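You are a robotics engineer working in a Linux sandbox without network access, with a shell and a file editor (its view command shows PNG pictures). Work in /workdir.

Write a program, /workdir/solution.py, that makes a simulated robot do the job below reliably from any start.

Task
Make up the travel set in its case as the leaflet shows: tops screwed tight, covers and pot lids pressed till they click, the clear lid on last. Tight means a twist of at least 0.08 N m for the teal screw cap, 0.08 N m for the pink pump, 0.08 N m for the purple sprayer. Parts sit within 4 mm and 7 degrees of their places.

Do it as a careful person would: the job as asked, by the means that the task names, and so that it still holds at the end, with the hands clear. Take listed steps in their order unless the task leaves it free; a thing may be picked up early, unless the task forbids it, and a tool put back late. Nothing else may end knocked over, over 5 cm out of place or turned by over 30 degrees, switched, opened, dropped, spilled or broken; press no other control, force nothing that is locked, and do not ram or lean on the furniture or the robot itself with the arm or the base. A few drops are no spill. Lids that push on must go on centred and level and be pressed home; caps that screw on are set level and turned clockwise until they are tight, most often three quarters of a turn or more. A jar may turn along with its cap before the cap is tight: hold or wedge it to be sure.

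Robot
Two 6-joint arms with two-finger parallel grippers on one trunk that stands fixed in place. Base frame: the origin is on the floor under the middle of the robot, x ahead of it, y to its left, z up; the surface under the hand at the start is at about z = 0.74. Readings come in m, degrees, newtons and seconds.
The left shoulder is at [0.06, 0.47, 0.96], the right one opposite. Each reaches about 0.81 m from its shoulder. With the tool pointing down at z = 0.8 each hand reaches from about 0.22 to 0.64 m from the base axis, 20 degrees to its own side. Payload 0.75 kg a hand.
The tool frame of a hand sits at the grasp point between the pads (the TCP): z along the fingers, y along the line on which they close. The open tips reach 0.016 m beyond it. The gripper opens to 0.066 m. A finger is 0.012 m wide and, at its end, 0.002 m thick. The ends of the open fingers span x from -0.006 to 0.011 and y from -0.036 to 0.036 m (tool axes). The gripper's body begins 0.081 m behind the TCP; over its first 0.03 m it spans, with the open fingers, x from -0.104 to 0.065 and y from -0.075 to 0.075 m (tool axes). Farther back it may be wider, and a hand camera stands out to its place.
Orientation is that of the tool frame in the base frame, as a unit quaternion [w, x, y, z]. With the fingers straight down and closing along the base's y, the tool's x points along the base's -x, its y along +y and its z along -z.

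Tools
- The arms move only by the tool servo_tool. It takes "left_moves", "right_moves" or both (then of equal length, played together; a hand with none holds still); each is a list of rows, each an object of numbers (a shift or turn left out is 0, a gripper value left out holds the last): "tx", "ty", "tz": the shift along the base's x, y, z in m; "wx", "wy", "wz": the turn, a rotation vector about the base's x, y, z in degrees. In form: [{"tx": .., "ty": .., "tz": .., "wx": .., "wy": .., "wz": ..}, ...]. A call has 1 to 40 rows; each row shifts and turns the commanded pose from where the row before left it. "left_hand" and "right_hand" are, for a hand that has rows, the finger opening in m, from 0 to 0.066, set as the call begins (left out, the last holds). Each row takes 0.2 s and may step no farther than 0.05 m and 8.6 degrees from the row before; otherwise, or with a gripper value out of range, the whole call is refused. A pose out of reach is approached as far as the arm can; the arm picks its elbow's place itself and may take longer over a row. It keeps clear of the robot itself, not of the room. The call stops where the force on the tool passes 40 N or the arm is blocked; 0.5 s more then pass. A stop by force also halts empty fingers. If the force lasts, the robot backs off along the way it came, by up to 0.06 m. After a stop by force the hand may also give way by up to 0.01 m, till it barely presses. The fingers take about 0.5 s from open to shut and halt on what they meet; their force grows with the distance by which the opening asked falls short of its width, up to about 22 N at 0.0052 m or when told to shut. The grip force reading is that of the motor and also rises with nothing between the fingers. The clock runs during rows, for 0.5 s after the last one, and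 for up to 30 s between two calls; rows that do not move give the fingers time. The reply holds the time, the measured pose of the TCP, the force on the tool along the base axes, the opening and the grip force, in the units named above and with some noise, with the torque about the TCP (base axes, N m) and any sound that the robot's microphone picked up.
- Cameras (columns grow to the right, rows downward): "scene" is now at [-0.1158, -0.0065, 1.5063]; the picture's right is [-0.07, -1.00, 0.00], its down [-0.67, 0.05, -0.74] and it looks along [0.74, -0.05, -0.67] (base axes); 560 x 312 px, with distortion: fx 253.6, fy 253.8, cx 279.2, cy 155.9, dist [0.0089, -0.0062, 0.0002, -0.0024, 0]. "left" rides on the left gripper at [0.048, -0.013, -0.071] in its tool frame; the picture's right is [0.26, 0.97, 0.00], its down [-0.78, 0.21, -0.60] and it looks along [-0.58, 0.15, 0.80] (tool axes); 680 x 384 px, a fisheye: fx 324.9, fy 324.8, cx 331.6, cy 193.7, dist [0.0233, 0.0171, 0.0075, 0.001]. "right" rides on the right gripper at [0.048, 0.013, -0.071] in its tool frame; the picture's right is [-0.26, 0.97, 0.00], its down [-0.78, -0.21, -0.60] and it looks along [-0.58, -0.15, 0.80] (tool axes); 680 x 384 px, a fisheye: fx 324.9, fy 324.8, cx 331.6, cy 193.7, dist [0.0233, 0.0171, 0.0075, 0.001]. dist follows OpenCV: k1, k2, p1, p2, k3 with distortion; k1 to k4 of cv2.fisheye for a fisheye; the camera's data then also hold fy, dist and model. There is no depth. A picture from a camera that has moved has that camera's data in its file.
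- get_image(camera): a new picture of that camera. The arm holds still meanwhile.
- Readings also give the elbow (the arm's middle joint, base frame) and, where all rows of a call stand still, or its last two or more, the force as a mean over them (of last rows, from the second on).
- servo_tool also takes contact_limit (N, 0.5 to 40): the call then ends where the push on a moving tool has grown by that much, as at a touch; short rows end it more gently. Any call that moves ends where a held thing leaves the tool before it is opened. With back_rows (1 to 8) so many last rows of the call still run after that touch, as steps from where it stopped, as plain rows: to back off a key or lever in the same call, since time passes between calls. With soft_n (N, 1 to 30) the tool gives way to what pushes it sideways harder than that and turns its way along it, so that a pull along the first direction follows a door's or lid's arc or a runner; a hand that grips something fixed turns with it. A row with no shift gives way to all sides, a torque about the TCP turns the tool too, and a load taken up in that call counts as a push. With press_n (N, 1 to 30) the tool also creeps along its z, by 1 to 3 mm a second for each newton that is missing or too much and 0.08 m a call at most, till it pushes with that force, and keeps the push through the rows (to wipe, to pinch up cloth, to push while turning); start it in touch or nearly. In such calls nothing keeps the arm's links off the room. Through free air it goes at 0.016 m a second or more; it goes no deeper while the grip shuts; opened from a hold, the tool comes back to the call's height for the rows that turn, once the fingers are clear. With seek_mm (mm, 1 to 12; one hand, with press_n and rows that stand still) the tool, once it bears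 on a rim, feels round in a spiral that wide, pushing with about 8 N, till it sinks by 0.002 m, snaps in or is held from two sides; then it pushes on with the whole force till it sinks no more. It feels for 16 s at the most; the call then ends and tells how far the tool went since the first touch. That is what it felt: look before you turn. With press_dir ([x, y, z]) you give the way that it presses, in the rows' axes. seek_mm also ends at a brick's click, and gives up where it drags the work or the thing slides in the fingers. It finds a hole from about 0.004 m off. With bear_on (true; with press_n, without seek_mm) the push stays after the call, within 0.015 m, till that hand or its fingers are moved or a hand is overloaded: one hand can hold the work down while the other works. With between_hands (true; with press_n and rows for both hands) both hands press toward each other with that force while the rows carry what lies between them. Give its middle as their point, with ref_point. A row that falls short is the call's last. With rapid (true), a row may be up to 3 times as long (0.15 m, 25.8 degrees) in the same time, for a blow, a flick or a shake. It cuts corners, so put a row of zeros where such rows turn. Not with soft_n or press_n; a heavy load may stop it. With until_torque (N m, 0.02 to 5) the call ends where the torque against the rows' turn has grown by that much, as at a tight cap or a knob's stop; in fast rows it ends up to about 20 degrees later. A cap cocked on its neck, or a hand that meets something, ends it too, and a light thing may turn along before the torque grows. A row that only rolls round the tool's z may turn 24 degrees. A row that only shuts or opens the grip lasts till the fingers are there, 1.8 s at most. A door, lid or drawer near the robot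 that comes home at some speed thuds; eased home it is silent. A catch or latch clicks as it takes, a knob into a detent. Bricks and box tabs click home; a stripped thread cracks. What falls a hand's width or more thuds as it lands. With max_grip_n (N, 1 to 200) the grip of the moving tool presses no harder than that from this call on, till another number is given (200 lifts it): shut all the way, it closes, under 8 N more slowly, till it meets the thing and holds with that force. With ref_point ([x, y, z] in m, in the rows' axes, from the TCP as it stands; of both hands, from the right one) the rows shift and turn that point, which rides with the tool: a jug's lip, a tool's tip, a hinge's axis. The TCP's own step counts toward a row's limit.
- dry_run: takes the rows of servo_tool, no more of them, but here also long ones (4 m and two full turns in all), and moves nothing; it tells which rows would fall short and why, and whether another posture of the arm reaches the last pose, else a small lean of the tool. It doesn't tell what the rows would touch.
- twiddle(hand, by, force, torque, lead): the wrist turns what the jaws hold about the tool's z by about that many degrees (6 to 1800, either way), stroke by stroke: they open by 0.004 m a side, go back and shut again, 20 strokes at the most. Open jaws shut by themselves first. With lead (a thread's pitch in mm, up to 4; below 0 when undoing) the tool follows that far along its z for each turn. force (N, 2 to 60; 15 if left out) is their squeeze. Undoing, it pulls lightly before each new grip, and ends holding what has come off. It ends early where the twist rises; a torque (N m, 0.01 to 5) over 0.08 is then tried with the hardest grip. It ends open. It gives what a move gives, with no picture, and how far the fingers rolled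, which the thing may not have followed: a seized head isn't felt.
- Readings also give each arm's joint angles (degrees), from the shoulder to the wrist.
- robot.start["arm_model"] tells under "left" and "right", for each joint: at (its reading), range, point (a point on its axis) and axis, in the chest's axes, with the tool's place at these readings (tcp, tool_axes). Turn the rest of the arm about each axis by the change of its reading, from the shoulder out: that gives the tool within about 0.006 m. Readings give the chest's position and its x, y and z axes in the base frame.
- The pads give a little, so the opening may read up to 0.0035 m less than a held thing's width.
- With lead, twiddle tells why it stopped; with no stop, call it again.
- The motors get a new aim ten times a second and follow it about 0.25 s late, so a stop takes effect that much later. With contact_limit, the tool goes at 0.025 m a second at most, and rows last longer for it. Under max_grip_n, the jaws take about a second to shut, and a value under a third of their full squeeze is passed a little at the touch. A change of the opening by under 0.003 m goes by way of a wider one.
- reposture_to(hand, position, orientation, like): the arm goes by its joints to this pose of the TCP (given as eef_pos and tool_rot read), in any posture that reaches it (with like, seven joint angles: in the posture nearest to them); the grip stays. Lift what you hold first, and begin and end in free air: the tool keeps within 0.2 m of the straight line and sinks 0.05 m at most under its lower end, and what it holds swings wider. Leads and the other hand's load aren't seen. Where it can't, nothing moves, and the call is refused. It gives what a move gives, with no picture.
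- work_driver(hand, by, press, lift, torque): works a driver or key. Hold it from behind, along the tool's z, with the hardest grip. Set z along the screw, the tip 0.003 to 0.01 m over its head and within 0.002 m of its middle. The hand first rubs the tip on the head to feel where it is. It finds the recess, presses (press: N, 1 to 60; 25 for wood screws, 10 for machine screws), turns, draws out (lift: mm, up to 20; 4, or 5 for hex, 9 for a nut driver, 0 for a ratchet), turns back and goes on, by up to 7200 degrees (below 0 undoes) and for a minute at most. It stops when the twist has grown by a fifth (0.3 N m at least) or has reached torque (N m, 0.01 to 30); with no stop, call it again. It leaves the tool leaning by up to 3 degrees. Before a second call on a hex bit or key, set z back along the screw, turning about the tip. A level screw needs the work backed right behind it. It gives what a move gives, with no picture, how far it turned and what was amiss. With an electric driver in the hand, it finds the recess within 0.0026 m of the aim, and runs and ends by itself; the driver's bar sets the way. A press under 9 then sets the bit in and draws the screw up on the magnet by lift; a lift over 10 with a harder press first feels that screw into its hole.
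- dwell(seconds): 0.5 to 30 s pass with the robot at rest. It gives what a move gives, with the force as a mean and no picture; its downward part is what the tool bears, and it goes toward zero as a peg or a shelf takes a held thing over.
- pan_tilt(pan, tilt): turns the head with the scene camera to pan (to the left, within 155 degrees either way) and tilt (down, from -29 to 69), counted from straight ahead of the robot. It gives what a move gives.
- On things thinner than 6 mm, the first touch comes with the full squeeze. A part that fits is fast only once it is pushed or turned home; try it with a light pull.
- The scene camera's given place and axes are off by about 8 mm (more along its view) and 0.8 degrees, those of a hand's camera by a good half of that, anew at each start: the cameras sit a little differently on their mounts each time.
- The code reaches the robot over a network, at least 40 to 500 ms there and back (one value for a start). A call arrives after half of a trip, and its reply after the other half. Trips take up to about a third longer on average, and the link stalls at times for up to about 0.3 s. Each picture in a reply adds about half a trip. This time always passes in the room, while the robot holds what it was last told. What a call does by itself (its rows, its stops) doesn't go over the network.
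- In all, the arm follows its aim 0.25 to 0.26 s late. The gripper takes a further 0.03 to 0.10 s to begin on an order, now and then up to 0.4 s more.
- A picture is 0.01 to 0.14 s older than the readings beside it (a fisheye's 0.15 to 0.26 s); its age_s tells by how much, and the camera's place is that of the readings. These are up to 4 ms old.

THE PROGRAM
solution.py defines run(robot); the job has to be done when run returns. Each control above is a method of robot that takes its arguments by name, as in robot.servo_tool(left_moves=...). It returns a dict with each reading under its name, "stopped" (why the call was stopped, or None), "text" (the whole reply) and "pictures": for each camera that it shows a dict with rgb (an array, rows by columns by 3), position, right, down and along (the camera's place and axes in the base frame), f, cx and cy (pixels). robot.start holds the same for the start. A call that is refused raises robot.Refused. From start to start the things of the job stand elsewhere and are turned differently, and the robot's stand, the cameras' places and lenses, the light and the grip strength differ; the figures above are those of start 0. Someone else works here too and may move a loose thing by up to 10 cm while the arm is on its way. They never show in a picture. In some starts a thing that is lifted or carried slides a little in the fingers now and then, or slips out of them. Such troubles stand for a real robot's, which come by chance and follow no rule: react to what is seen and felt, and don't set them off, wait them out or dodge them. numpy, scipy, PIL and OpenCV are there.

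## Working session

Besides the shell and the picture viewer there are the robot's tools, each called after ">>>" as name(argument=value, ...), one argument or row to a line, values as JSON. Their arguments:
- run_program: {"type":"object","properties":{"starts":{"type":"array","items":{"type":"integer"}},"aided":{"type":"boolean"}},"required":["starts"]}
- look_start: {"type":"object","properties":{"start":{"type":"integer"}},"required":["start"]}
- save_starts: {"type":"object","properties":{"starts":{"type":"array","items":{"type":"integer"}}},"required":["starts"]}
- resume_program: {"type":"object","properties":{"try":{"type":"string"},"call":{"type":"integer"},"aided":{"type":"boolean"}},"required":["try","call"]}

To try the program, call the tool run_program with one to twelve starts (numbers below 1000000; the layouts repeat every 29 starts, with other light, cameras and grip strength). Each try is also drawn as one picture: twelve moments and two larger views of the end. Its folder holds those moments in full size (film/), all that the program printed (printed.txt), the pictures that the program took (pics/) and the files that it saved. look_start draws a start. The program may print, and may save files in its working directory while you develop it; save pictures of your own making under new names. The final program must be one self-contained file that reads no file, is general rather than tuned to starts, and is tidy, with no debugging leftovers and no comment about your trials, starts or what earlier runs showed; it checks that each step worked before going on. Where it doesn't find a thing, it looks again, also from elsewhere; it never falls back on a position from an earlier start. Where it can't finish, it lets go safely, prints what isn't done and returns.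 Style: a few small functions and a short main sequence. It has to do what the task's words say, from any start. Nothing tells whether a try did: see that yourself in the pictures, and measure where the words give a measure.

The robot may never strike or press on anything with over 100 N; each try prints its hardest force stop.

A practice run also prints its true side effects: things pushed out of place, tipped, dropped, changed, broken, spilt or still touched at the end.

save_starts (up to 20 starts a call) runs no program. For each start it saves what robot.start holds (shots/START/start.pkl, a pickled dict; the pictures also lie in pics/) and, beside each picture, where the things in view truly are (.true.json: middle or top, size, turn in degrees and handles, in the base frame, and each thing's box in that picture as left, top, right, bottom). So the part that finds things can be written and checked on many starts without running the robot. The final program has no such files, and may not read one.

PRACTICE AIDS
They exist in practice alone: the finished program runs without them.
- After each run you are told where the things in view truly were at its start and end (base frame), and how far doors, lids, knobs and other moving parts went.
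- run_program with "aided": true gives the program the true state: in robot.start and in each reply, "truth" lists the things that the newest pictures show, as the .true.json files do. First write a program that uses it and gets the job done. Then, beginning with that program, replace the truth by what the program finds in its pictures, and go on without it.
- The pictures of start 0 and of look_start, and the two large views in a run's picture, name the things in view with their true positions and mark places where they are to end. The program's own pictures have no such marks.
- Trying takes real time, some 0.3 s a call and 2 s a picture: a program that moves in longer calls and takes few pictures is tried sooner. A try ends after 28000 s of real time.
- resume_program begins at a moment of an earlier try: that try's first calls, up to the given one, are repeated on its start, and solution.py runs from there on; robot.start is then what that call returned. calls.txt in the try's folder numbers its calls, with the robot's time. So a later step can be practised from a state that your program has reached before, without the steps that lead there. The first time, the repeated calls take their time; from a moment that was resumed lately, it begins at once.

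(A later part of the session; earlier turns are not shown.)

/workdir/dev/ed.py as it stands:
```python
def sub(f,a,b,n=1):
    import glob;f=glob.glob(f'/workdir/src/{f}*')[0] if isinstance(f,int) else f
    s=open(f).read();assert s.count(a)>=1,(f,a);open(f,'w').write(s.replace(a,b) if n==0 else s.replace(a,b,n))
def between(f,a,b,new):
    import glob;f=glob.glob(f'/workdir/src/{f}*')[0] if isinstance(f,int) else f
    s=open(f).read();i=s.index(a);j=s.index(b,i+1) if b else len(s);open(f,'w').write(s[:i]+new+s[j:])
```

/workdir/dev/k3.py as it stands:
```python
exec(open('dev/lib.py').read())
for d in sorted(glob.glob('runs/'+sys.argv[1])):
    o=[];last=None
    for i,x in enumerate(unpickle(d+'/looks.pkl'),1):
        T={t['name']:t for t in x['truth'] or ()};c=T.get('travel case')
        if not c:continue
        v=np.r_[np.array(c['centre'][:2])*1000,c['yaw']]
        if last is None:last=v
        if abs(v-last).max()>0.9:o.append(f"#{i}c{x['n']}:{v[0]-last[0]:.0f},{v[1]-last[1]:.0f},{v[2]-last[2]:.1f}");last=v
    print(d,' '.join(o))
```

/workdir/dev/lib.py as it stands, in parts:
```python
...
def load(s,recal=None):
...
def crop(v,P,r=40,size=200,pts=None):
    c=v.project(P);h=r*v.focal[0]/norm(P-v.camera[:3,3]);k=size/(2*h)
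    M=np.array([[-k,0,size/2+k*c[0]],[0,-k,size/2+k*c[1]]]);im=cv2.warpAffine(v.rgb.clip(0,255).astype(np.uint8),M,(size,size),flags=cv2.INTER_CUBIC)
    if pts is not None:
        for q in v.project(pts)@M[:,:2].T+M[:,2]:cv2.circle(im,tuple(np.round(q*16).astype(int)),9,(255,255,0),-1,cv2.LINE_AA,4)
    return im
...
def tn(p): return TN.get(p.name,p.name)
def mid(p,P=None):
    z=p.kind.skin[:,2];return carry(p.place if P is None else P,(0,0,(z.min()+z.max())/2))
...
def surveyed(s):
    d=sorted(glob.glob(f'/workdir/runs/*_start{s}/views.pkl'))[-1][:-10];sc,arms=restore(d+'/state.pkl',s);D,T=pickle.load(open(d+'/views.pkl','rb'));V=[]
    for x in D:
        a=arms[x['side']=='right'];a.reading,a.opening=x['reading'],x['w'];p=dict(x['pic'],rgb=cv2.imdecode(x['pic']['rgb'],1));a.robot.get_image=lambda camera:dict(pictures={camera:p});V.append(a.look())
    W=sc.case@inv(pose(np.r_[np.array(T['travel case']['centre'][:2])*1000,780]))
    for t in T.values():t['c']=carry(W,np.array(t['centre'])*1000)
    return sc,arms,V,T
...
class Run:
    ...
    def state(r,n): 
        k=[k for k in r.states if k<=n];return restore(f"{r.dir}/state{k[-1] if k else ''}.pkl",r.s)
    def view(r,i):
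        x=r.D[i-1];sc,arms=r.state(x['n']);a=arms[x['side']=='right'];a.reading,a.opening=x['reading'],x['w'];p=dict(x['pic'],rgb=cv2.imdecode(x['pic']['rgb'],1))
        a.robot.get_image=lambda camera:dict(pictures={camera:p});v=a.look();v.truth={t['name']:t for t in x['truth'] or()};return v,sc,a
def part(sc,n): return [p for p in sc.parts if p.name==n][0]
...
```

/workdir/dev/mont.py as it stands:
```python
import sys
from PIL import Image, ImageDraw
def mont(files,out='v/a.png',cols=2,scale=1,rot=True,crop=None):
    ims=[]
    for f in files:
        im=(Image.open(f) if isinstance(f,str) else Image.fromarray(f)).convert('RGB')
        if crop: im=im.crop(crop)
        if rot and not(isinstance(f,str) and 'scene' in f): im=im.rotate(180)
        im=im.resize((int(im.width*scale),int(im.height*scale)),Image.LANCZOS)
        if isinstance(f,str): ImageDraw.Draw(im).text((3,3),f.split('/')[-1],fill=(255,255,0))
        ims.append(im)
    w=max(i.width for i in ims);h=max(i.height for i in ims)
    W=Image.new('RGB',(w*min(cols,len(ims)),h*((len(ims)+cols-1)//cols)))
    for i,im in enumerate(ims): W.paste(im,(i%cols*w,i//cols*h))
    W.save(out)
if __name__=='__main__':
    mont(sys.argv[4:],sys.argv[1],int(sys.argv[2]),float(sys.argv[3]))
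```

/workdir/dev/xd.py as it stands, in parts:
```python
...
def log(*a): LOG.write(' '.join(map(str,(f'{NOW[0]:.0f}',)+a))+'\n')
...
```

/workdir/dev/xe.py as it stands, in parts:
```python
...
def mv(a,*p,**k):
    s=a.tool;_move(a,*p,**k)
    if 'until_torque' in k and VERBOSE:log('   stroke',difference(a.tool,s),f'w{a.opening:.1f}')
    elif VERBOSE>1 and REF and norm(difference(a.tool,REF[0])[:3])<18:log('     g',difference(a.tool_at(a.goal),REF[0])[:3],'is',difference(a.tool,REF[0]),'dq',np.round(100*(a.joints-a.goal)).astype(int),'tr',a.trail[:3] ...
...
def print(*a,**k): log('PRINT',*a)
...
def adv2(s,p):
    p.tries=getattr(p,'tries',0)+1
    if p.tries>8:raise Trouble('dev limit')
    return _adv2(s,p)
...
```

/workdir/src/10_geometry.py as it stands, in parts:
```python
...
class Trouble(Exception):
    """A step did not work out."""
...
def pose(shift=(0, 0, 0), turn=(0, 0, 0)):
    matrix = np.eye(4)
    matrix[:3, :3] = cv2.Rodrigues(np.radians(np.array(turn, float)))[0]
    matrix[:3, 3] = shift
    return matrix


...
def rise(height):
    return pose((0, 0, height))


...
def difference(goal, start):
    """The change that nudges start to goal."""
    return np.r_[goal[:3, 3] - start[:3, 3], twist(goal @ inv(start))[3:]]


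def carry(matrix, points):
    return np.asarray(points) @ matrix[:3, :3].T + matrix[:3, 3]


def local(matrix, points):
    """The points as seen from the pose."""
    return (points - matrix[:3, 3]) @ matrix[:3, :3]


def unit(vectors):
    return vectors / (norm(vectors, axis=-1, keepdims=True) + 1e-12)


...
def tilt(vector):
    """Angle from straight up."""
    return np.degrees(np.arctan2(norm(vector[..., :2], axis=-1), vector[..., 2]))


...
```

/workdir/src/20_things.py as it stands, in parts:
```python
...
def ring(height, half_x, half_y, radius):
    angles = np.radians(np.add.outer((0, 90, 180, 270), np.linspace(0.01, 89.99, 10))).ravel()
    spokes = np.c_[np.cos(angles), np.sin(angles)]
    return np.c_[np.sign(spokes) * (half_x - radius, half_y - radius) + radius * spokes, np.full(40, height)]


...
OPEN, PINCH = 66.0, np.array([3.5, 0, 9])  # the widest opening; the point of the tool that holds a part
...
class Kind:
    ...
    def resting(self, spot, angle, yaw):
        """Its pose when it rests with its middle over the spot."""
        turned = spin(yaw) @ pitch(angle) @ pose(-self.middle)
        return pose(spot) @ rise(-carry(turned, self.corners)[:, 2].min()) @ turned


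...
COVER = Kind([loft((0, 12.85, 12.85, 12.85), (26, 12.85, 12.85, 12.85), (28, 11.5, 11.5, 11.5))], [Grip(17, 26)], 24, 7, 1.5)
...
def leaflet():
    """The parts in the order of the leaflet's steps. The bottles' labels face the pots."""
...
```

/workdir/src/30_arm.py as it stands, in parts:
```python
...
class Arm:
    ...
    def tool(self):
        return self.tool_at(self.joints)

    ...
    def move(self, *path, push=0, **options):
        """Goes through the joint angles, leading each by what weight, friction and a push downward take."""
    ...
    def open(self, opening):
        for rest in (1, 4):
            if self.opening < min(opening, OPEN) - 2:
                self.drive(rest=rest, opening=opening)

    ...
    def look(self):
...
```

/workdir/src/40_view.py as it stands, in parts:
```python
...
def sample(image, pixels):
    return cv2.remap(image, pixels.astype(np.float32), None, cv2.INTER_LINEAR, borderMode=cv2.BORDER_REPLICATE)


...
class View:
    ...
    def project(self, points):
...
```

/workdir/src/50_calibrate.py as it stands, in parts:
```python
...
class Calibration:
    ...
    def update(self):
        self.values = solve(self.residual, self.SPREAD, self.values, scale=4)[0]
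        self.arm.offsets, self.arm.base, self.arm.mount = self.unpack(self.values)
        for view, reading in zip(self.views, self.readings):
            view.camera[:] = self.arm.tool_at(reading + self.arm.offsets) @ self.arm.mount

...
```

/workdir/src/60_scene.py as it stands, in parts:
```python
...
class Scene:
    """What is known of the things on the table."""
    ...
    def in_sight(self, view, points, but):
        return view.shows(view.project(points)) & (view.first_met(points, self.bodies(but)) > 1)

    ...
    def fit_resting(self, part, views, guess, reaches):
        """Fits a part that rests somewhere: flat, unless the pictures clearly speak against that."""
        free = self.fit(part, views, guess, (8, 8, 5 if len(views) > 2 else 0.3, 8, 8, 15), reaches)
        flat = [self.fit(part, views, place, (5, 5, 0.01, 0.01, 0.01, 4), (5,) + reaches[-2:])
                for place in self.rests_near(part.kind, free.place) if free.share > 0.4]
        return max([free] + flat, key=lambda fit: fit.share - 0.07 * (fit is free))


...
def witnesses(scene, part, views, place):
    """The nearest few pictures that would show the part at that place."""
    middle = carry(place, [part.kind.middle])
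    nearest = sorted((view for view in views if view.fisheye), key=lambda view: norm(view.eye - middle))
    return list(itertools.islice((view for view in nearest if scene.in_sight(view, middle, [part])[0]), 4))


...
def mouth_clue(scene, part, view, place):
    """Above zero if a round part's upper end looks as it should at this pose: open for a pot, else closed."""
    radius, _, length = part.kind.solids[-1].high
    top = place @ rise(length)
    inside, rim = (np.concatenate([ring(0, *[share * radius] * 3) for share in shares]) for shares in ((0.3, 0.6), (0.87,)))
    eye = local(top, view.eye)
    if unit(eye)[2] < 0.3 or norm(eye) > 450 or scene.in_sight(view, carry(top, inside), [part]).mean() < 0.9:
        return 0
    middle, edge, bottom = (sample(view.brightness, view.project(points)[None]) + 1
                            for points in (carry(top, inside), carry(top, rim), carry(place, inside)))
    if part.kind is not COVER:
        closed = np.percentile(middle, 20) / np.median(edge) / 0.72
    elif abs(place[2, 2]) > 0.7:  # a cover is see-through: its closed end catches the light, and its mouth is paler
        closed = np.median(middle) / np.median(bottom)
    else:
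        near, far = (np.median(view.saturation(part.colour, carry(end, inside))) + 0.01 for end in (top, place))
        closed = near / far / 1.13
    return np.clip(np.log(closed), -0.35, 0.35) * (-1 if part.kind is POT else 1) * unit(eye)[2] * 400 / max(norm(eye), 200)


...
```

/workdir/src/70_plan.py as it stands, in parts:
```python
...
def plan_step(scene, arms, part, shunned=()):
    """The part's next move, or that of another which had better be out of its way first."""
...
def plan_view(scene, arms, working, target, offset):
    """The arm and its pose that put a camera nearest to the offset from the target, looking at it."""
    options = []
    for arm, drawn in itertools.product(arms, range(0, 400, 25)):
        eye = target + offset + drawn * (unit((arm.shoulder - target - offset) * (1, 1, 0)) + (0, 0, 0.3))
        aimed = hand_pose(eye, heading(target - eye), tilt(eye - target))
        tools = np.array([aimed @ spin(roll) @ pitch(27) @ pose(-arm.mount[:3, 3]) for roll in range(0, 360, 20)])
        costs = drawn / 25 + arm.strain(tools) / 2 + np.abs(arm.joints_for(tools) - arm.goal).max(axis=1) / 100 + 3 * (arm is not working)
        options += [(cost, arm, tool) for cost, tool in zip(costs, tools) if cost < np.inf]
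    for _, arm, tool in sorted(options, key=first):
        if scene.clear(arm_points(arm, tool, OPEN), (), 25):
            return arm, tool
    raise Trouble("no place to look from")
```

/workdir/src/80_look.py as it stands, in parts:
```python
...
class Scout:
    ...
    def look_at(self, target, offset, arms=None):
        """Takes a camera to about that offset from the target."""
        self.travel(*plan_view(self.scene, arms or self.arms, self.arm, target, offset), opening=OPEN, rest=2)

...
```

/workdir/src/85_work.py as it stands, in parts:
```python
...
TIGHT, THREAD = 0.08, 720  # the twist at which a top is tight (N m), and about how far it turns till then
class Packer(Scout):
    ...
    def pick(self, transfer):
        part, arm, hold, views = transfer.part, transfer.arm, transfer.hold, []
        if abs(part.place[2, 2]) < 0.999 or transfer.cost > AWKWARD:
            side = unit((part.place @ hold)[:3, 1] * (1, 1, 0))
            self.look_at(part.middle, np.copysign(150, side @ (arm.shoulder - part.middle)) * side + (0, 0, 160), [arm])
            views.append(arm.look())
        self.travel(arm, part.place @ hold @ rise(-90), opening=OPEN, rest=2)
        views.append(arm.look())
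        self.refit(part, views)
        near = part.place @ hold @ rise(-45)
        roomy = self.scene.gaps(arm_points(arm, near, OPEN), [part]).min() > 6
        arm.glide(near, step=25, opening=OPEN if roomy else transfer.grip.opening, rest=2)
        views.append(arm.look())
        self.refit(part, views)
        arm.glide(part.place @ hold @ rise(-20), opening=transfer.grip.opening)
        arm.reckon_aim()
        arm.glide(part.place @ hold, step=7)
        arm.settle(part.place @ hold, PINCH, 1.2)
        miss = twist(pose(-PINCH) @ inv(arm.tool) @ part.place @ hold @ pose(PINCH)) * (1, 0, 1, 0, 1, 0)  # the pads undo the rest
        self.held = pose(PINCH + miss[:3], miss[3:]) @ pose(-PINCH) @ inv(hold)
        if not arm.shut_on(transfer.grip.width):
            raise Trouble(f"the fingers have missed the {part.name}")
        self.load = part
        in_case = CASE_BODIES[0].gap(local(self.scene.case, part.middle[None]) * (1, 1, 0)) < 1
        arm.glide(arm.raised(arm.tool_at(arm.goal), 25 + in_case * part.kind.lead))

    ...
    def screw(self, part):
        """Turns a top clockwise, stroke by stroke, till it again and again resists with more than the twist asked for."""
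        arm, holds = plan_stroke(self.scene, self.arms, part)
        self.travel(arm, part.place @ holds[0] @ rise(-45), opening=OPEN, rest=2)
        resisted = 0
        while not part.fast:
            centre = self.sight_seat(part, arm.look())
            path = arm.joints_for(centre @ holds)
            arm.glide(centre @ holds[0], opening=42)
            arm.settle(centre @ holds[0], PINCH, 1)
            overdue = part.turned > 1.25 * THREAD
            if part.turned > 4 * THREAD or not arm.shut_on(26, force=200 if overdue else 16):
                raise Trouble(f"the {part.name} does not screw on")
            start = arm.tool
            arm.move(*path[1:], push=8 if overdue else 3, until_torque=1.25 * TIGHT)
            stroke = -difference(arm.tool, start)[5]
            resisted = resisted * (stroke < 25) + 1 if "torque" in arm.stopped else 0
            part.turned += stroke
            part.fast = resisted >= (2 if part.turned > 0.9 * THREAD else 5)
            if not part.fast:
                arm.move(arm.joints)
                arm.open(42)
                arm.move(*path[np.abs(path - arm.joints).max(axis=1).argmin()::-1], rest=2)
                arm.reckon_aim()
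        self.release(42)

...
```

```bash
cd /workdir && cat > /tmp/t.py <<'E'
exec(open('dev/lib.py').read())
r=Run('038_start1');sc,_=r.state(729);p=part(sc,'pink cover');ims=[]
v,s2,a=r.view(143);P=sc.fit_resting(p,[v,r.view(144)[0],r.view(139)[0]],COVER.resting((387,-345,748),0,0),(18,10,6,3,3)).place
P0=sc.fit_resting(p,[r.view(i)[0] for i in (124,125,126)],COVER.resting((390,-345,748),0,0),(10,6,3,3)).place
for i in list(range(120,130))+list(range(139,145)):
    v=r.view(i)[0];Q=P0 if i<135 else P
    print(i,round(mouth_clue(sc,p,v,Q),2),round(tilt(v.eye-Q[:3,3])),round(norm(v.eye-Q[:3,3])),end='; ');ims.append(crop(v,mid(p,Q),26,150))
sc,_=r.state(562);p=part(sc,'pink cover')
for i in (113,114):
    v=r.view(i)[0];print(i,round(mouth_clue(sc,p,v,p.place),2));ims.append(crop(v,mid(p),26,150))
cv2.imwrite('v/a.png',np.vstack([np.hstack(ims[k:k+6]) for k in (0,6,12)])[...,::-1])
E
python /tmp/t.py
```

```text
120 -0.12 29 253; 121 0.07 30 251; 122 -0.04 28 249; 123 -0.04 28 250; 124 -0.03 29 245; 125 -0.04 30 247; 126 -0.14 29 246; 127 0.12 30 245; 128 -0.02 40 190; 129 0.01 43 146; 139 -0.09 30 245; 140 -0.39 30 244; 141 -0.27 29 244; 142 -0.17 41 229; 143 0 70 180; 144 0 74 135; 113 0.48
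114 0.41
```

View /workdir/v/a.png

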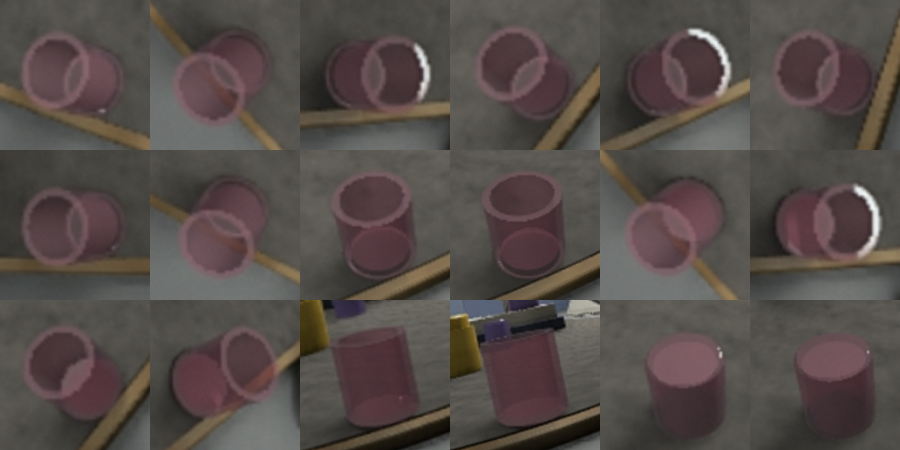

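```bash
cd /workdir && ls runs/*/looks.pkl runs/*/views.pkl | wc -l && cat > /tmp/t.py <<'E'
exec(open('dev/lib.py').read())
def feats(sc,p,v,place):
    radius,_,length=p.kind.solids[-1].high;top=place@rise(length);eye=local(top,v.eye)
    inside=np.concatenate([ring(0,*[s*radius]*3) for s in(.3,.6)]);rim=ring(0,*[.87*radius]*3);rim2=ring(0,*[.92*radius]*3)
    if unit(eye)[2]<0.3 or norm(eye)>450 or sc.in_sight(v,carry(top,inside),[p]).mean()<.9:return
    m,e,e2,b=(np.median(sample(v.brightness,v.project(q)[None])+1) for q in(carry(top,inside),carry(top,rim),carry(top,rim2),carry(place,inside)))
    return np.log([m/b,m/e,m/e2])
def show(tag,sc,p,V,t):
    P=p.place if p.place[2,2]>0 else p.place@p.kind.turned_over
    F=np.array([f for f in(feats(sc,p,v,P) for v in V) if f is not None])
    if len(F):R[t>90].append((tag,len(F),F.mean(0).round(2),np.percentile(F[:,0]+F[:,1],[10,90]).round(2)))
R={False:[],True:[]}
for s in range(29):
    try:sc,arms,V,T=surveyed(s)
    except IndexError:continue
    for p in sc.parts:
        t=T.get(tn(p))
        if p.kind is COVER and p.place is not None and t and abs(t['tilt']-90)>60:show(f'{s}{p.colour[:2]}',sc,p,V,t['tilt'])
r=Run('038_start1');sc,_=r.state(729);p=part(sc,'pink cover');V=[r.view(i)[0] for i in range(120,130)]
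p.place=sc.fit_resting(p,V[4:7],COVER.resting((390,-345,748),0,0),(10,6,3,3)).place;show('drop',sc,p,V,180)
A=np.array([x[2] for x in R[False]]);print(len(A),'upright',np.percentile(A,[0,10,50,100],axis=0).T,np.sort(A[:,0]+A[:,1])[:5])
for x in R[True]:print(x)
E
python /tmp/t.py
```

```text
30
10 upright [[0.18 0.26 0.4  0.51]
 [0.11 0.13 0.16 0.2 ]
 [0.15 0.16 0.22 0.3 ]] [0.31 0.41 0.43 0.51 0.53]
('drop', 10, array([-0.01, -0.27, -0.28], dtype=float32), array([-0.41, -0.09]))
```

```bash
cd /workdir && python - <<'E'
s=open('/tmp/t.py').read();s=s[:s.index('for s in range(29)')];exec(s)
for s in DS:
    V,case,T,_,A=load(s);sc=Scene(case,case@pose((190,0,-40)),leaflet())
    for p in sc.parts:
        t=T.get(tn(p))
        if p.kind is COVER and t and abs(t['tilt']-90)>80:
            g=pose(t['c']-(0,0,14));W=witnesses(sc,p,V,g);f=sc.fit_resting(p,W,g,(10,6,3,3));p.place=f.place
            if f.share>.7:show(f'{s}{p.colour[:2]}',sc,p,W,t['tilt'])
for d in sorted(glob.glob('runs/03[3-8]*/state.pkl')):
    r=Run(d.split('/')[1]);sc,_=r.state(0);V=[r.view(i)[0] for i in range(1,37)];T={}
    for v in V:T.update(v.truth)
    for p in sc.parts:
        t=T.get(tn(p))
        if p.kind is COVER and p.place is not None and t and abs(t['tilt']-90)>60:show(f'r{r.s}{p.colour[:2]}',sc,p,V,t['tilt'])
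A=np.array([x[2] for x in R[False]]);print(len(A),'upright',np.percentile(A,[0,10,50,100],axis=0).T,np.sort(A[:,0]+A[:,1])[:5])
for x in R[True]:print(x)
E
```

```text
Traceback (most recent call last):
  File "<stdin>", line 10, in <module>
  File "<string>", line 66, in view
IndexError: list index out of range
```

```bash
cd /workdir && cat > /tmp/t2.py <<'E'
s=open('/tmp/t.py').read();s=s[:s.index('for s in range(29)')];exec(s)
for s in DS:
    V,case,T,_,A=load(s);sc=Scene(case,case@pose((190,0,-40)),leaflet())
    for p in sc.parts:
        t=T.get(tn(p))
        if p.kind is COVER and t and abs(t['tilt']-90)>80:
            g=pose(t['c']-(0,0,14));W=witnesses(sc,p,V,g);f=sc.fit_resting(p,W,g,(10,6,3,3));p.place=f.place
            if f.share>.7:show(f'{s}{p.colour[:2]}',sc,p,W,t['tilt'])
for d in sorted(glob.glob('runs/03[358]*/state.pkl')):
    r=Run(d.split('/')[1]);sc,_=r.state(0);V=[r.view(i)[0] for i in range(1,37)];T={}
    for v in V:T.update(v.truth)
    for p in sc.parts:
        t=T.get(tn(p))
        if p.kind is COVER and p.place is not None and t and abs(t['tilt']-90)>60:show(f'r{r.s}{p.colour[:2]}',sc,p,V,t['tilt'])
A=np.array([x[2] for x in R[False]]);print(len(A),'upright',np.percentile(A,[0,10,50,100],axis=0).T,np.sort(A[:,0]+A[:,1])[:5])
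for x in R[True]:print(x)
E
python /tmp/t2.py
```

```text
38 upright [[0.13 0.26 0.38 0.79]
 [0.08 0.11 0.16 0.22]
 [0.1  0.15 0.23 0.32]] [0.24 0.34 0.36 0.37 0.41]
```

```bash
cd /workdir && cat > /tmp/e.py <<'E'
exec(open('dev/ed.py').read())
sub(60,"closed = np.median(middle) / np.median(bottom)","closed = np.median(middle) / np.sqrt(np.median(bottom) * np.median(edge))")
sub(70,"""        eye = target + offset + drawn * (unit((arm.shoulder - target - offset) * (1, 1, 0)) + (0, 0, 0.3))
""","""        inward = (arm.shoulder - target - offset) * (1, 1, 0)
        eye = target + offset + drawn * (np.sign(norm(inward) - 300) * unit(inward) + (0, 0, 0.3))
""")
sub(85,"""            side = unit((part.place @ hold)[:3, 1] * (1, 1, 0))
            self.look_at(part.middle, np.copysign(150, side @ (arm.shoulder - part.middle)) * side + (0, 0, 160), [arm])
            views.append(arm.look())
""","""            side = unit((part.place @ hold)[:3, 1] * (1, 1, 0))
            with suppress(Trouble):
                self.look_at(part.middle, np.copysign(150, side @ (arm.shoulder - part.middle)) * side + (0, 0, 160), [arm])
                views.append(arm.look())
""")
sub(85,"""            start = arm.tool
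            arm.move(*path[1:], push=8 if overdue else 3, until_torque=1.25 * TIGHT)
""","""            start, way = arm.tool, np.linspace(path[0], path[3], 10) if resisted else path
            arm.move(*(way[1:] + arm.goal - way[0]), push=8 if overdue else 4, until_torque=1.25 * TIGHT)
""")
sub('dev/xd.py',"log('   stroke',difference(a.tool,s)","log('   stroke',difference(a.tool@pose(PINCH),s@pose(PINCH))")
sub('dev/xe.py',"    if p.tries>8:raise Trouble('dev limit')","    if p.tries>8:raise Trouble('dev limit')")
E
python /tmp/e.py && dev/mk 1 && cat > /tmp/t.py <<'E'
exec(open('dev/lib.py').read())
sc,arms=Run('038_start6').state(125);p=part(sc,'pink bottle');t=plan_step(sc,arms,p);a=t.arm
side = unit((p.place @ t.hold)[:3, 1] * (1, 1, 0));off=np.copysign(150, side @ (a.shoulder - p.middle)) * side + (0, 0, 160)
print(off,(plan_view(sc,[a],a,p.middle,off)[1]@a.mount)[:3,3]-p.middle)
for arm in arms:
  for x in (190,30,-130):
    for y in (100,270,440):
        T=carry(sc.board,(x,-arm.sense*y,0));a,tool=plan_view(sc,arms,arm,T,(0,0,310));print(a.side[0],((tool@a.mount)[:3,3]-T).round(),end=' ')
E
python /tmp/t.py
```

```text
10 upright [[0.18 0.26 0.4  0.51]
 [0.11 0.13 0.16 0.2 ]
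 [0.15 0.16 0.22 0.3 ]] [0.31 0.41 0.43 0.51 0.53]
('drop', 10, array([-0.01, -0.27, -0.28], dtype=float32), array([-0.41, -0.09]))Traceback (most recent call last):
  File "/tmp/e.py", line 20, in <module>
    sub('dev/xd.py',"log('   stroke',difference(a.tool,s)","log('   stroke',difference(a.tool@pose(PINCH),s@pose(PINCH))")
    ~~~^^^^^^^^^^^^^^^^^^^^^^^^^^^^^^^^^^^^^^^^^^^^^^^^^^^^^^^^^^^^^^^^^^^^^^^^^^^^^^^^^^^^^^^^^^^^^^^^^^^^^^^^^^^^^^^^^^^
  File "<string>", line 3, in sub
AssertionError: ('dev/xd.py', "log('   stroke',difference(a.tool,s)")
```

```bash
cd /workdir && python - <<'E'
exec(open('dev/ed.py').read())
sub('dev/xe.py',"log('   stroke',difference(a.tool,s)","log('   stroke',difference(a.tool@pose(PINCH),s@pose(PINCH))")
E
dev/mk 1 && cat > /tmp/t.py <<'E'
exec(open('dev/lib.py').read())
sc,arms=Run('038_start6').state(125);p=part(sc,'pink bottle');t=plan_step(sc,arms,p);a=t.arm
side = unit((p.place @ t.hold)[:3, 1] * (1, 1, 0));off=np.copysign(150, side @ (a.shoulder - p.middle)) * side + (0, 0, 160)
print(off,(plan_view(sc,[a],a,p.middle,off)[1]@a.mount)[:3,3]-p.middle)
for arm in arms:
  for x in (190,30,-130):
    for y in (100,270,440):
        T=carry(sc.board,(x,-arm.sense*y,0));a,tool=plan_view(sc,arms,arm,T,(0,0,310));print(a.side[0],((tool@a.mount)[:3,3]-T).round(),end=' ')
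E
python /tmp/t.py
```

```text
[-142.16  -47.87  160.  ] [-117.18  -48.88  167.5 ]
l [-22.  12. 318.] l [  0.   0. 310.] l [  0.   0. 310.] l [  0.   0. 310.] l [  0.   0. 310.] l [  0.   0. 310.] l [  0.   0. 310.] l [  0.   0. 310.] l [  0.   0. 310.] r [-60. -45. 332.] r [-23. -11. 318.] r [  0.   0. 310.] r [  0.   0. 310.] r [  0.   0. 310.] r [  0.   0. 310.] r [  0.   0. 310.] r [  0.   0. 310.] r [  0.   0. 310.] 
```

>>> run_program(
  starts=[6,10,11,12,13,14],
  aided=true,
)

```text
start 6: the program ran to its end; ended at 1529 s after 1098 calls; force stops 0; side effects: none; picture: runs/040_start6/film.png
truly, at the start (base frame, m): teal travel bottle middle [0.31, 0.252, 0.79], turned 29.0 degrees; pink travel bottle middle [0.355, 0.521, 0.757], turned 18.0 degrees; purple travel bottle middle [0.308, 0.18, 0.79], turned -39.0 degrees; yellow travel pot middle [0.313, -0.071, 0.768], turned -142.0 degrees; green travel pot middle [0.412, 0.254, 0.768], turned -165.0 degrees; clear case lid middle [0.536, 0.415, 0.816], turned 65.0 degrees; pink pump middle [0.481, -0.357, 0.753], turned -144.0 degrees; purple sprayer middle [0.615, 0.067, 0.758], turned -3.0 degrees; pink pump cover middle [0.464, -0.085, 0.762], turned 81.0 degrees; purple sprayer cover middle [0.35, -0.333, 0.754], turned 111.0 degrees; yellow pot lid middle [0.556, -0.308, 0.756], turned -176.0 degrees; green pot lid middle [0.6, -0.116, 0.756], turned 109.0 degrees; travel case middle [0.495, 0.068, 0.764], turned -90.0 degrees; brown felt board middle [0.455, 0.068, 0.771], turned -90.0 degrees
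truly, at the end (base frame, m): teal travel bottle middle [0.522, 0.127, 0.796], turned -92.0 degrees; pink travel bottle middle [0.522, 0.071, 0.796], turned -92.0 degrees; purple travel bottle middle [0.521, 0.016, 0.796], turned -91.0 degrees; yellow travel pot middle [0.467, 0.104, 0.786], turned -96.0 degrees; green travel pot middle [0.466, 0.041, 0.786], turned 168.0 degrees; clear case lid middle [0.494, 0.071, 0.832], turned -91.0 degrees; teal screw cap middle [0.522, 0.127, 0.832], turned 91.0 degrees; pink pump middle [0.522, 0.071, 0.82], turned 5.0 degrees; purple sprayer middle [0.521, 0.016, 0.82], turned 175.0 degrees; pink pump cover middle [0.522, 0.071, 0.855], turned 117.0 degrees; purple sprayer cover middle [0.521, 0.016, 0.855], turned 62.0 degrees; yellow pot lid middle [0.467, 0.104, 0.805], turned 152.0 degrees; green pot lid middle [0.466, 0.041, 0.805], turned 83.0 degrees
truly, parts that move: pedal bin lid turns from 0 (shut) to 94 (open) degrees: -0 at the start, -0 to -0 on the way, -0 at the end

start 10: the program ran to its end; ended at 1347 s after 869 calls; force stops 0; side effects: none; picture: runs/040_start10/film.png
truly, at the start (base frame, m): teal travel bottle middle [0.431, 0.17, 0.79], turned -78.0 degrees; pink travel bottle middle [0.355, 0.482, 0.782], turned -14.0 degrees; purple travel bottle middle [0.443, 0.223, 0.79], turned -175.0 degrees; yellow travel pot middle [0.541, 0.155, 0.768], turned 136.0 degrees; green travel pot middle [0.305, -0.129, 0.768], turned 0.0 degrees; clear case lid middle [0.511, 0.404, 0.816], turned 77.0 degrees; teal screw cap middle [0.444, -0.402, 0.749], turned -9.0 degrees; pink pump middle [0.605, 0.006, 0.76], turned -168.0 degrees; purple sprayer middle [0.452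, -0.189, 0.76], turned -27.0 degrees; pink pump cover middle [0.639, -0.144, 0.753], turned 99.0 degrees; purple sprayer cover middle [0.552, -0.15, 0.762], turned 161.0 degrees; yellow pot lid middle [0.502, -0.308, 0.756], turned 38.0 degrees; green pot lid middle [0.581, -0.371, 0.754], turned 121.0 degrees; travel case middle [0.495, 0.018, 0.764], turned -90.0 degrees; brown felt board middle [0.455, 0.018, 0.771], turned -90.0 degrees; pink t-shirt middle [0.734, -0.506, 0.781], its own corners (two of the hem, then the upper outer ends) [[0.815, -0.51, 0.745], [0.729, -0.529, 0.746], [0.713, -0.424, 0.755], [0.792, -0.565, 0.75]], the middle of its top edge [0.639, -0.453, 0.746], 16% lying open
truly, at the end (base frame, m): teal travel bottle middle [0.53, 0.07, 0.796], turned -94.0 degrees; pink travel bottle middle [0.528, 0.015, 0.796], turned -95.0 degrees; purple travel bottle middle [0.524, -0.04, 0.796], turned -94.0 degrees; yellow travel pot middle [0.474, 0.051, 0.786], turned 175.0 degrees; green travel pot middle [0.469, -0.014, 0.786], turned -80.0 degrees; clear case lid middle [0.5, 0.018, 0.832], turned -94.0 degrees; teal screw cap middle [0.53, 0.07, 0.832], turned 113.0 degrees; pink pump middle [0.528, 0.015, 0.82], turned 95.0 degrees; purple sprayer middle [0.524, -0.04, 0.82], turned -166.0 degrees; pink pump cover middle [0.528, 0.015, 0.855], turned 26.0 degrees; purple sprayer cover middle [0.524, -0.04, 0.855], turned 111.0 degrees; yellow pot lid middle [0.474, 0.051, 0.805], turned 117.0 degrees; green pot lid middle [0.469, -0.014, 0.805], turned -163.0 degrees
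truly, parts that move: pedal bin lid turns from 0 (shut) to 94 (open) degrees: -0 at the start, -0 to -0 on the way, -0 at the end

start 11: the program ran to its end; ended at 1198 s after 936 calls; force stops 0; side effects: none; picture: runs/040_start11/film.png
truly, at the start (base frame, m): teal travel bottle middle [0.385, 0.193, 0.79], turned -99.0 degrees; pink travel bottle middle [0.316, 0.37, 0.79], turned -103.0 degrees; purple travel bottle middle [0.427, 0.597, 0.782], turned -117.0 degrees; yellow travel pot middle [0.534, -0.028, 0.768], turned -75.0 degrees; green travel pot middle [0.499, -0.093, 0.768], turned 34.0 degrees; clear case lid middle [0.501, 0.366, 0.816], turned -34.0 degrees; teal screw cap middle [0.36, 0.031, 0.757], turned 113.0 degrees; pink pump middle [0.43, -0.056, 0.76], turned -24.0 degrees; purple sprayer middle [0.443, -0.124, 0.76], turned 109.0 degrees; pink pump cover middle [0.335, -0.032, 0.762], turned -74.0 degrees; purple sprayer cover middle [0.317, -0.243, 0.762], turned -164.0 degrees; yellow pot lid middle [0.724, -0.202, 0.748], turned -5.0 degrees; green pot lid middle [0.473, -0.224, 0.756], turned 173.0 degrees; brown felt board middle [0.455, 0.118, 0.771], turned -90.0 degrees; travel case middle [0.495, 0.118, 0.764], turned -90.0 degrees
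truly, at the end (base frame, m): teal travel bottle middle [0.523, 0.17, 0.796], turned -93.0 degrees; pink travel bottle middle [0.523, 0.113, 0.796], turned -92.0 degrees; purple travel bottle middle [0.522, 0.057, 0.796], turned -91.0 degrees; yellow travel pot middle [0.467, 0.147, 0.786], turned 62.0 degrees; green travel pot middle [0.466, 0.083, 0.786], turned 64.0 degrees; clear case lid middle [0.495, 0.115, 0.832], turned 89.0 degrees; teal screw cap middle [0.523, 0.17, 0.832], turned -40.0 degrees; pink pump middle [0.523, 0.113, 0.82], turned 121.0 degrees; purple sprayer middle [0.522, 0.057, 0.82], turned 89.0 degrees; pink pump cover middle [0.523, 0.113, 0.855], turned -106.0 degrees; purple sprayer cover middle [0.522, 0.057, 0.855], turned -99.0 degrees; yellow pot lid middle [0.467, 0.147, 0.805], turned -126.0 degrees; green pot lid middle [0.466, 0.083, 0.805], turned -125.0 degrees
truly, parts that move: pedal bin lid turns from 0 (shut) to 94 (open) degrees: -0 at the start, -0 to -0 on the way, -0 at the end

start 12: the program ran to its end; ended at 1480 s after 805 calls; force stops 0; side effects: none; picture: runs/040_start12/film.png
truly, at the start (base frame, m): teal travel bottle middle [0.348, 0.134, 0.79], turned 28.0 degrees; pink travel bottle middle [0.318, 0.353, 0.79], turned 28.0 degrees; purple travel bottle middle [0.357, -0.032, 0.79], turned -169.0 degrees; yellow travel pot middle [0.389, 0.307, 0.768], turned 41.0 degrees; green travel pot middle [0.315, 0.253, 0.768], turned 127.0 degrees; clear case lid middle [0.547, 0.312, 0.816], turned -80.0 degrees; teal screw cap middle [0.314, -0.346, 0.757], turned 103.0 degrees; pink pump middle [0.286, -0.117, 0.757], turned 17.0 degrees; purple sprayer middle [0.402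, -0.107, 0.76], turned -110.0 degrees; pink pump cover middle [0.549, -0.181, 0.762], turned 114.0 degrees; purple sprayer cover middle [0.314, -0.203, 0.762], turned 117.0 degrees; yellow pot lid middle [0.727, -0.33, 0.748], turned -17.0 degrees; green pot lid middle [0.482, -0.333, 0.756], turned 31.0 degrees; travel case middle [0.495, 0.018, 0.764], turned -90.0 degrees; brown felt board middle [0.455, 0.018, 0.771], turned -90.0 degrees; pink t-shirt middle [0.734, -0.506, 0.781], its own corners (two of the hem, then the upper outer ends) [[0.815, -0.51, 0.745], [0.729, -0.529, 0.746], [0.713, -0.424, 0.755], [0.792, -0.565, 0.75]], the middle of its top edge [0.639, -0.453, 0.746], 16% lying open
truly, at the end (base frame, m): teal travel bottle middle [0.525, 0.075, 0.796], turned -94.0 degrees; pink travel bottle middle [0.522, 0.019, 0.796], turned -93.0 degrees; purple travel bottle middle [0.519, -0.037, 0.796], turned -94.0 degrees; yellow travel pot middle [0.467, 0.053, 0.786], turned -38.0 degrees; green travel pot middle [0.464, -0.009, 0.786], turned -127.0 degrees; clear case lid middle [0.496, 0.02, 0.832], turned -93.0 degrees; teal screw cap middle [0.525, 0.075, 0.832], turned -130.0 degrees; pink pump middle [0.522, 0.019, 0.82], turned 38.0 degrees; purple sprayer middle [0.519, -0.037, 0.82], turned 89.0 degrees; pink pump cover middle [0.522, 0.019, 0.855], turned -153.0 degrees; purple sprayer cover middle [0.519, -0.037, 0.855], turned -159.0 degrees; yellow pot lid middle [0.467, 0.053, 0.805], turned 144.0 degrees; green pot lid middle [0.464, -0.009, 0.805], turned 102.0 degrees
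truly, parts that move: pedal bin lid turns from 0 (shut) to 94 (open) degrees: -0 at the start, -0 to -0 on the way, -0 at the end

start 13: the program ran to its end; ended at 1159 s after 816 calls; force stops 0; side effects: none; picture: runs/040_start13/film.png
truly, at the start (base frame, m): teal travel bottle middle [0.438, 0.265, 0.79], turned 176.0 degrees; pink travel bottle middle [0.318, 0.446, 0.757], turned -11.0 degrees; purple travel bottle middle [0.321, 0.153, 0.79], turned -61.0 degrees; yellow travel pot middle [0.29, 0.278, 0.766], turned -70.0 degrees; green travel pot middle [0.41, 0.211, 0.768], turned 93.0 degrees; clear case lid middle [0.517, 0.396, 0.816], turned 5.0 degrees; teal screw cap middle [0.315, -0.05, 0.757], turned -60.0 degrees; pink pump middle [0.367, 0.048, 0.76], turned 127.0 degrees; purple sprayer middle [0.519, -0.312, 0.76], turned 149.0 degrees; pink pump cover middle [0.314, -0.31, 0.762], turned -133.0 degrees; purple sprayer cover middle [0.488, -0.388, 0.753], turned -171.0 degrees; yellow pot lid middle [0.441, -0.375, 0.753], turned 105.0 degrees; green pot lid middle [0.358, -0.12, 0.756], turned 54.0 degrees; brown felt board middle [0.455, 0.018, 0.771], turned -90.0 degrees; travel case middle [0.495, 0.018, 0.764], turned -90.0 degrees
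truly, at the end (base frame, m): teal travel bottle middle [0.525, 0.07, 0.796], turned -95.0 degrees; pink travel bottle middle [0.522, 0.014, 0.796], turned -95.0 degrees; purple travel bottle middle [0.518, -0.042, 0.796], turned -96.0 degrees; yellow travel pot middle [0.468, 0.049, 0.786], turned 154.0 degrees; green travel pot middle [0.464, -0.014, 0.786], turned 48.0 degrees; clear case lid middle [0.494, 0.015, 0.832], turned -94.0 degrees; teal screw cap middle [0.525, 0.07, 0.832], turned 3.0 degrees; pink pump middle [0.522, 0.014, 0.82], turned -19.0 degrees; purple sprayer middle [0.518, -0.042, 0.82], turned 61.0 degrees; pink pump cover middle [0.522, 0.014, 0.855], turned 177.0 degrees; purple sprayer cover middle [0.518, -0.042, 0.855], turned -158.0 degrees; yellow pot lid middle [0.468, 0.049, 0.805], turned -127.0 degrees; green pot lid middle [0.464, -0.014, 0.805], turned -14.0 degrees
truly, parts that move: pedal bin lid turns from 0 (shut) to 94 (open) degrees: -0 at the start, -0 to -0 on the way, -0 at the end

start 14: the program ran to its end; ended at 1410 s after 870 calls; force stops 0; side effects: none; picture: runs/040_start14/film.png
truly, at the start (base frame, m): teal travel bottle middle [0.417, 0.15, 0.79], turned -33.0 degrees; pink travel bottle middle [0.361, 0.248, 0.79], turned -5.0 degrees; purple travel bottle middle [0.338, 0.466, 0.763], turned -175.0 degrees; yellow travel pot middle [0.399, 0.306, 0.768], turned 61.0 degrees; green travel pot middle [0.335, -0.08, 0.768], turned 104.0 degrees; clear case lid middle [0.541, 0.245, 0.816], turned 82.0 degrees; teal screw cap middle [0.281, -0.303, 0.753], turned -98.0 degrees; pink pump middle [0.584, -0.155, 0.76], turned -157.0 degrees; purple sprayer middle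 [0.501, -0.129, 0.76], turned -49.0 degrees; pink pump cover middle [0.314, -0.238, 0.762], turned -148.0 degrees; purple sprayer cover middle [0.309, -0.142, 0.762], turned -92.0 degrees; yellow pot lid middle [0.446, -0.189, 0.756], turned 12.0 degrees; green pot lid middle [0.547, -0.37, 0.754], turned -46.0 degrees; travel case middle [0.495, 0.018, 0.764], turned -90.0 degrees; brown felt board middle [0.455, 0.018, 0.771], turned -90.0 degrees
truly, at the end (base frame, m): teal travel bottle middle [0.521, 0.076, 0.796], turned -92.0 degrees; pink travel bottle middle [0.522, 0.02, 0.796], turned -91.0 degrees; purple travel bottle middle [0.521, -0.036, 0.796], turned 179.0 degrees; yellow travel pot middle [0.466, 0.052, 0.786], turned 116.0 degrees; green travel pot middle [0.466, -0.012, 0.786], turned 47.0 degrees; clear case lid middle [0.495, 0.02, 0.832], turned 90.0 degrees; teal screw cap middle [0.521, 0.076, 0.832], turned 167.0 degrees; pink pump middle [0.522, 0.02, 0.82], turned 91.0 degrees; purple sprayer middle [0.521, -0.036, 0.82], turned 73.0 degrees; pink pump cover middle [0.522, 0.02, 0.855], turned 163.0 degrees; purple sprayer cover middle [0.521, -0.036, 0.855], turned -148.0 degrees; yellow pot lid middle [0.466, 0.052, 0.805], turned -57.0 degrees; green pot lid middle [0.466, -0.012, 0.805], turned 55.0 degrees
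truly, parts that move: pedal bin lid turns from 0 (shut) to 94 (open) degrees: -0 at the start, -0 to -0 on the way, -0 at the end
```

```bash
cd /workdir; dev/sm; python dev/k3.py '040*'
```

```text
--- runs/040_start6
122 OFF yellow pot lid [0.4 0.1 1.6] tilt 0 12 dy 0
248 sink False [2.1 0.4 24.4 -0.3 0.5 -0.3]
267 sink False [1.5 -0.1 25.4 -0.1 -0.3 -0.8]
284 sink False [1.7 0.1 25.7 0.1 0 -0.5]
301 sink False [1.1 0.1 24.9 0.1 0.2 -0.2]
326 sink False [2.7 1 24.2 -2 2.5 0.2]
342 sink False [1.4 -1.1 25.1 -0.2 -0.1 -0.3]
362 PRINT A setback with the pink bottle: the pink bottle does not go into its place.
486 PRINT A setback with the purple bottle: stopped in row 8 (left hand): the held thing left the tool; the commanded pose is now the measured one.
1110 PRINT A setback with the purple sprayer: the purple sprayer does not screw on.
1450 PRINT A setback with the clear lid: stopped in row 3 (left hand): the held thing left the tool; the commanded pose is now the measured one.
1525 PRINT The travel set is made up.
1528 end cpu 68
--- runs/040_start10
195 sink False [1.2 -1.2 21.1 -0.3 -0.7 0]
744 PRINT A setback with the pink pump: the pink pump does not screw on.
1343 PRINT The travel set is made up.
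1347 end cpu 62
--- runs/040_start11
297 PRINT A setback with the teal screw cap: the teal screw cap does not screw on.
875 PRINT A setback with the purple cover: the purple cover is not where it was.
1195 PRINT The travel set is made up.
1198 end cpu 49
--- runs/040_start12
1475 PRINT The travel set is made up.
1480 end cpu 42
--- runs/040_start13
1156 PRINT The travel set is made up.
1159 end cpu 44
--- runs/040_start14
1405 PRINT The travel set is made up.
1410 end cpu 69
runs/040_start10 #61c244:0,-1,0.0 #63c258:2,-1,-1.0 #66c285:-1,0,0.0 #67c292:0,1,0.0 #78c371:-1,0,0.0 #80c385:1,0,0.0 #86c439:4,-1,-2.0 #97c520:-1,0,0.0 #100c537:1,0,0.0 #101c544:-1,0,0.0 #102c551:1,0,0.0 #105c578:-1,0,0.0 #135c779:1,1,-1.0
runs/040_start11 #77c359:2,-1,0.0 #78c368:1,0,-1.0 #87c465:-1,0,0.0 #92c504:2,-1,1.0 #101c577:-1,0,-1.0 #133c797:-3,-2,0.0
runs/040_start12 #41c110:0,1,0.0 #59c224:0,-1,0.0 #60c231:1,0,0.0 #62c250:-1,1,0.0 #63c257:1,0,-1.0 #65c279:0,1,0.0 #72c341:0,-1,0.0 #80c406:-1,2,-1.0 #81c415:1,0,-1.0 #87c456:-1,0,0.0
runs/040_start13 #56c206:-1,-1,-1.0 #61c238:1,0,0.0 #64c255:1,-1,-1.0 #65c262:1,0,0.0 #67c276:-1,0,0.0 #68c283:-1,1,0.0 #75c338:0,-1,0.0 #80c379:0,0,-1.0 #83c405:1,0,0.0 #95c495:0,-1,0.0 #101c542:-1,0,0.0 #125c701:0,0,-1.0
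runs/040_start14 #68c243:-1,-2,-1.0 #84c338:0,1,0.0 #85c347:1,0,0.0 #95c409:-1,0,0.0 #111c529:-1,0,0.0 #116c560:1,2,1.0 #117c570:0,1,0.0
runs/040_start6 #112c562:-1,0,0.0 #120c623:0,1,0.0 #135c720:1,0,0.0 #138c743:0,1,1.0 #143c778:0,-1,-1.0 #159c909:0,3,-1.0
```

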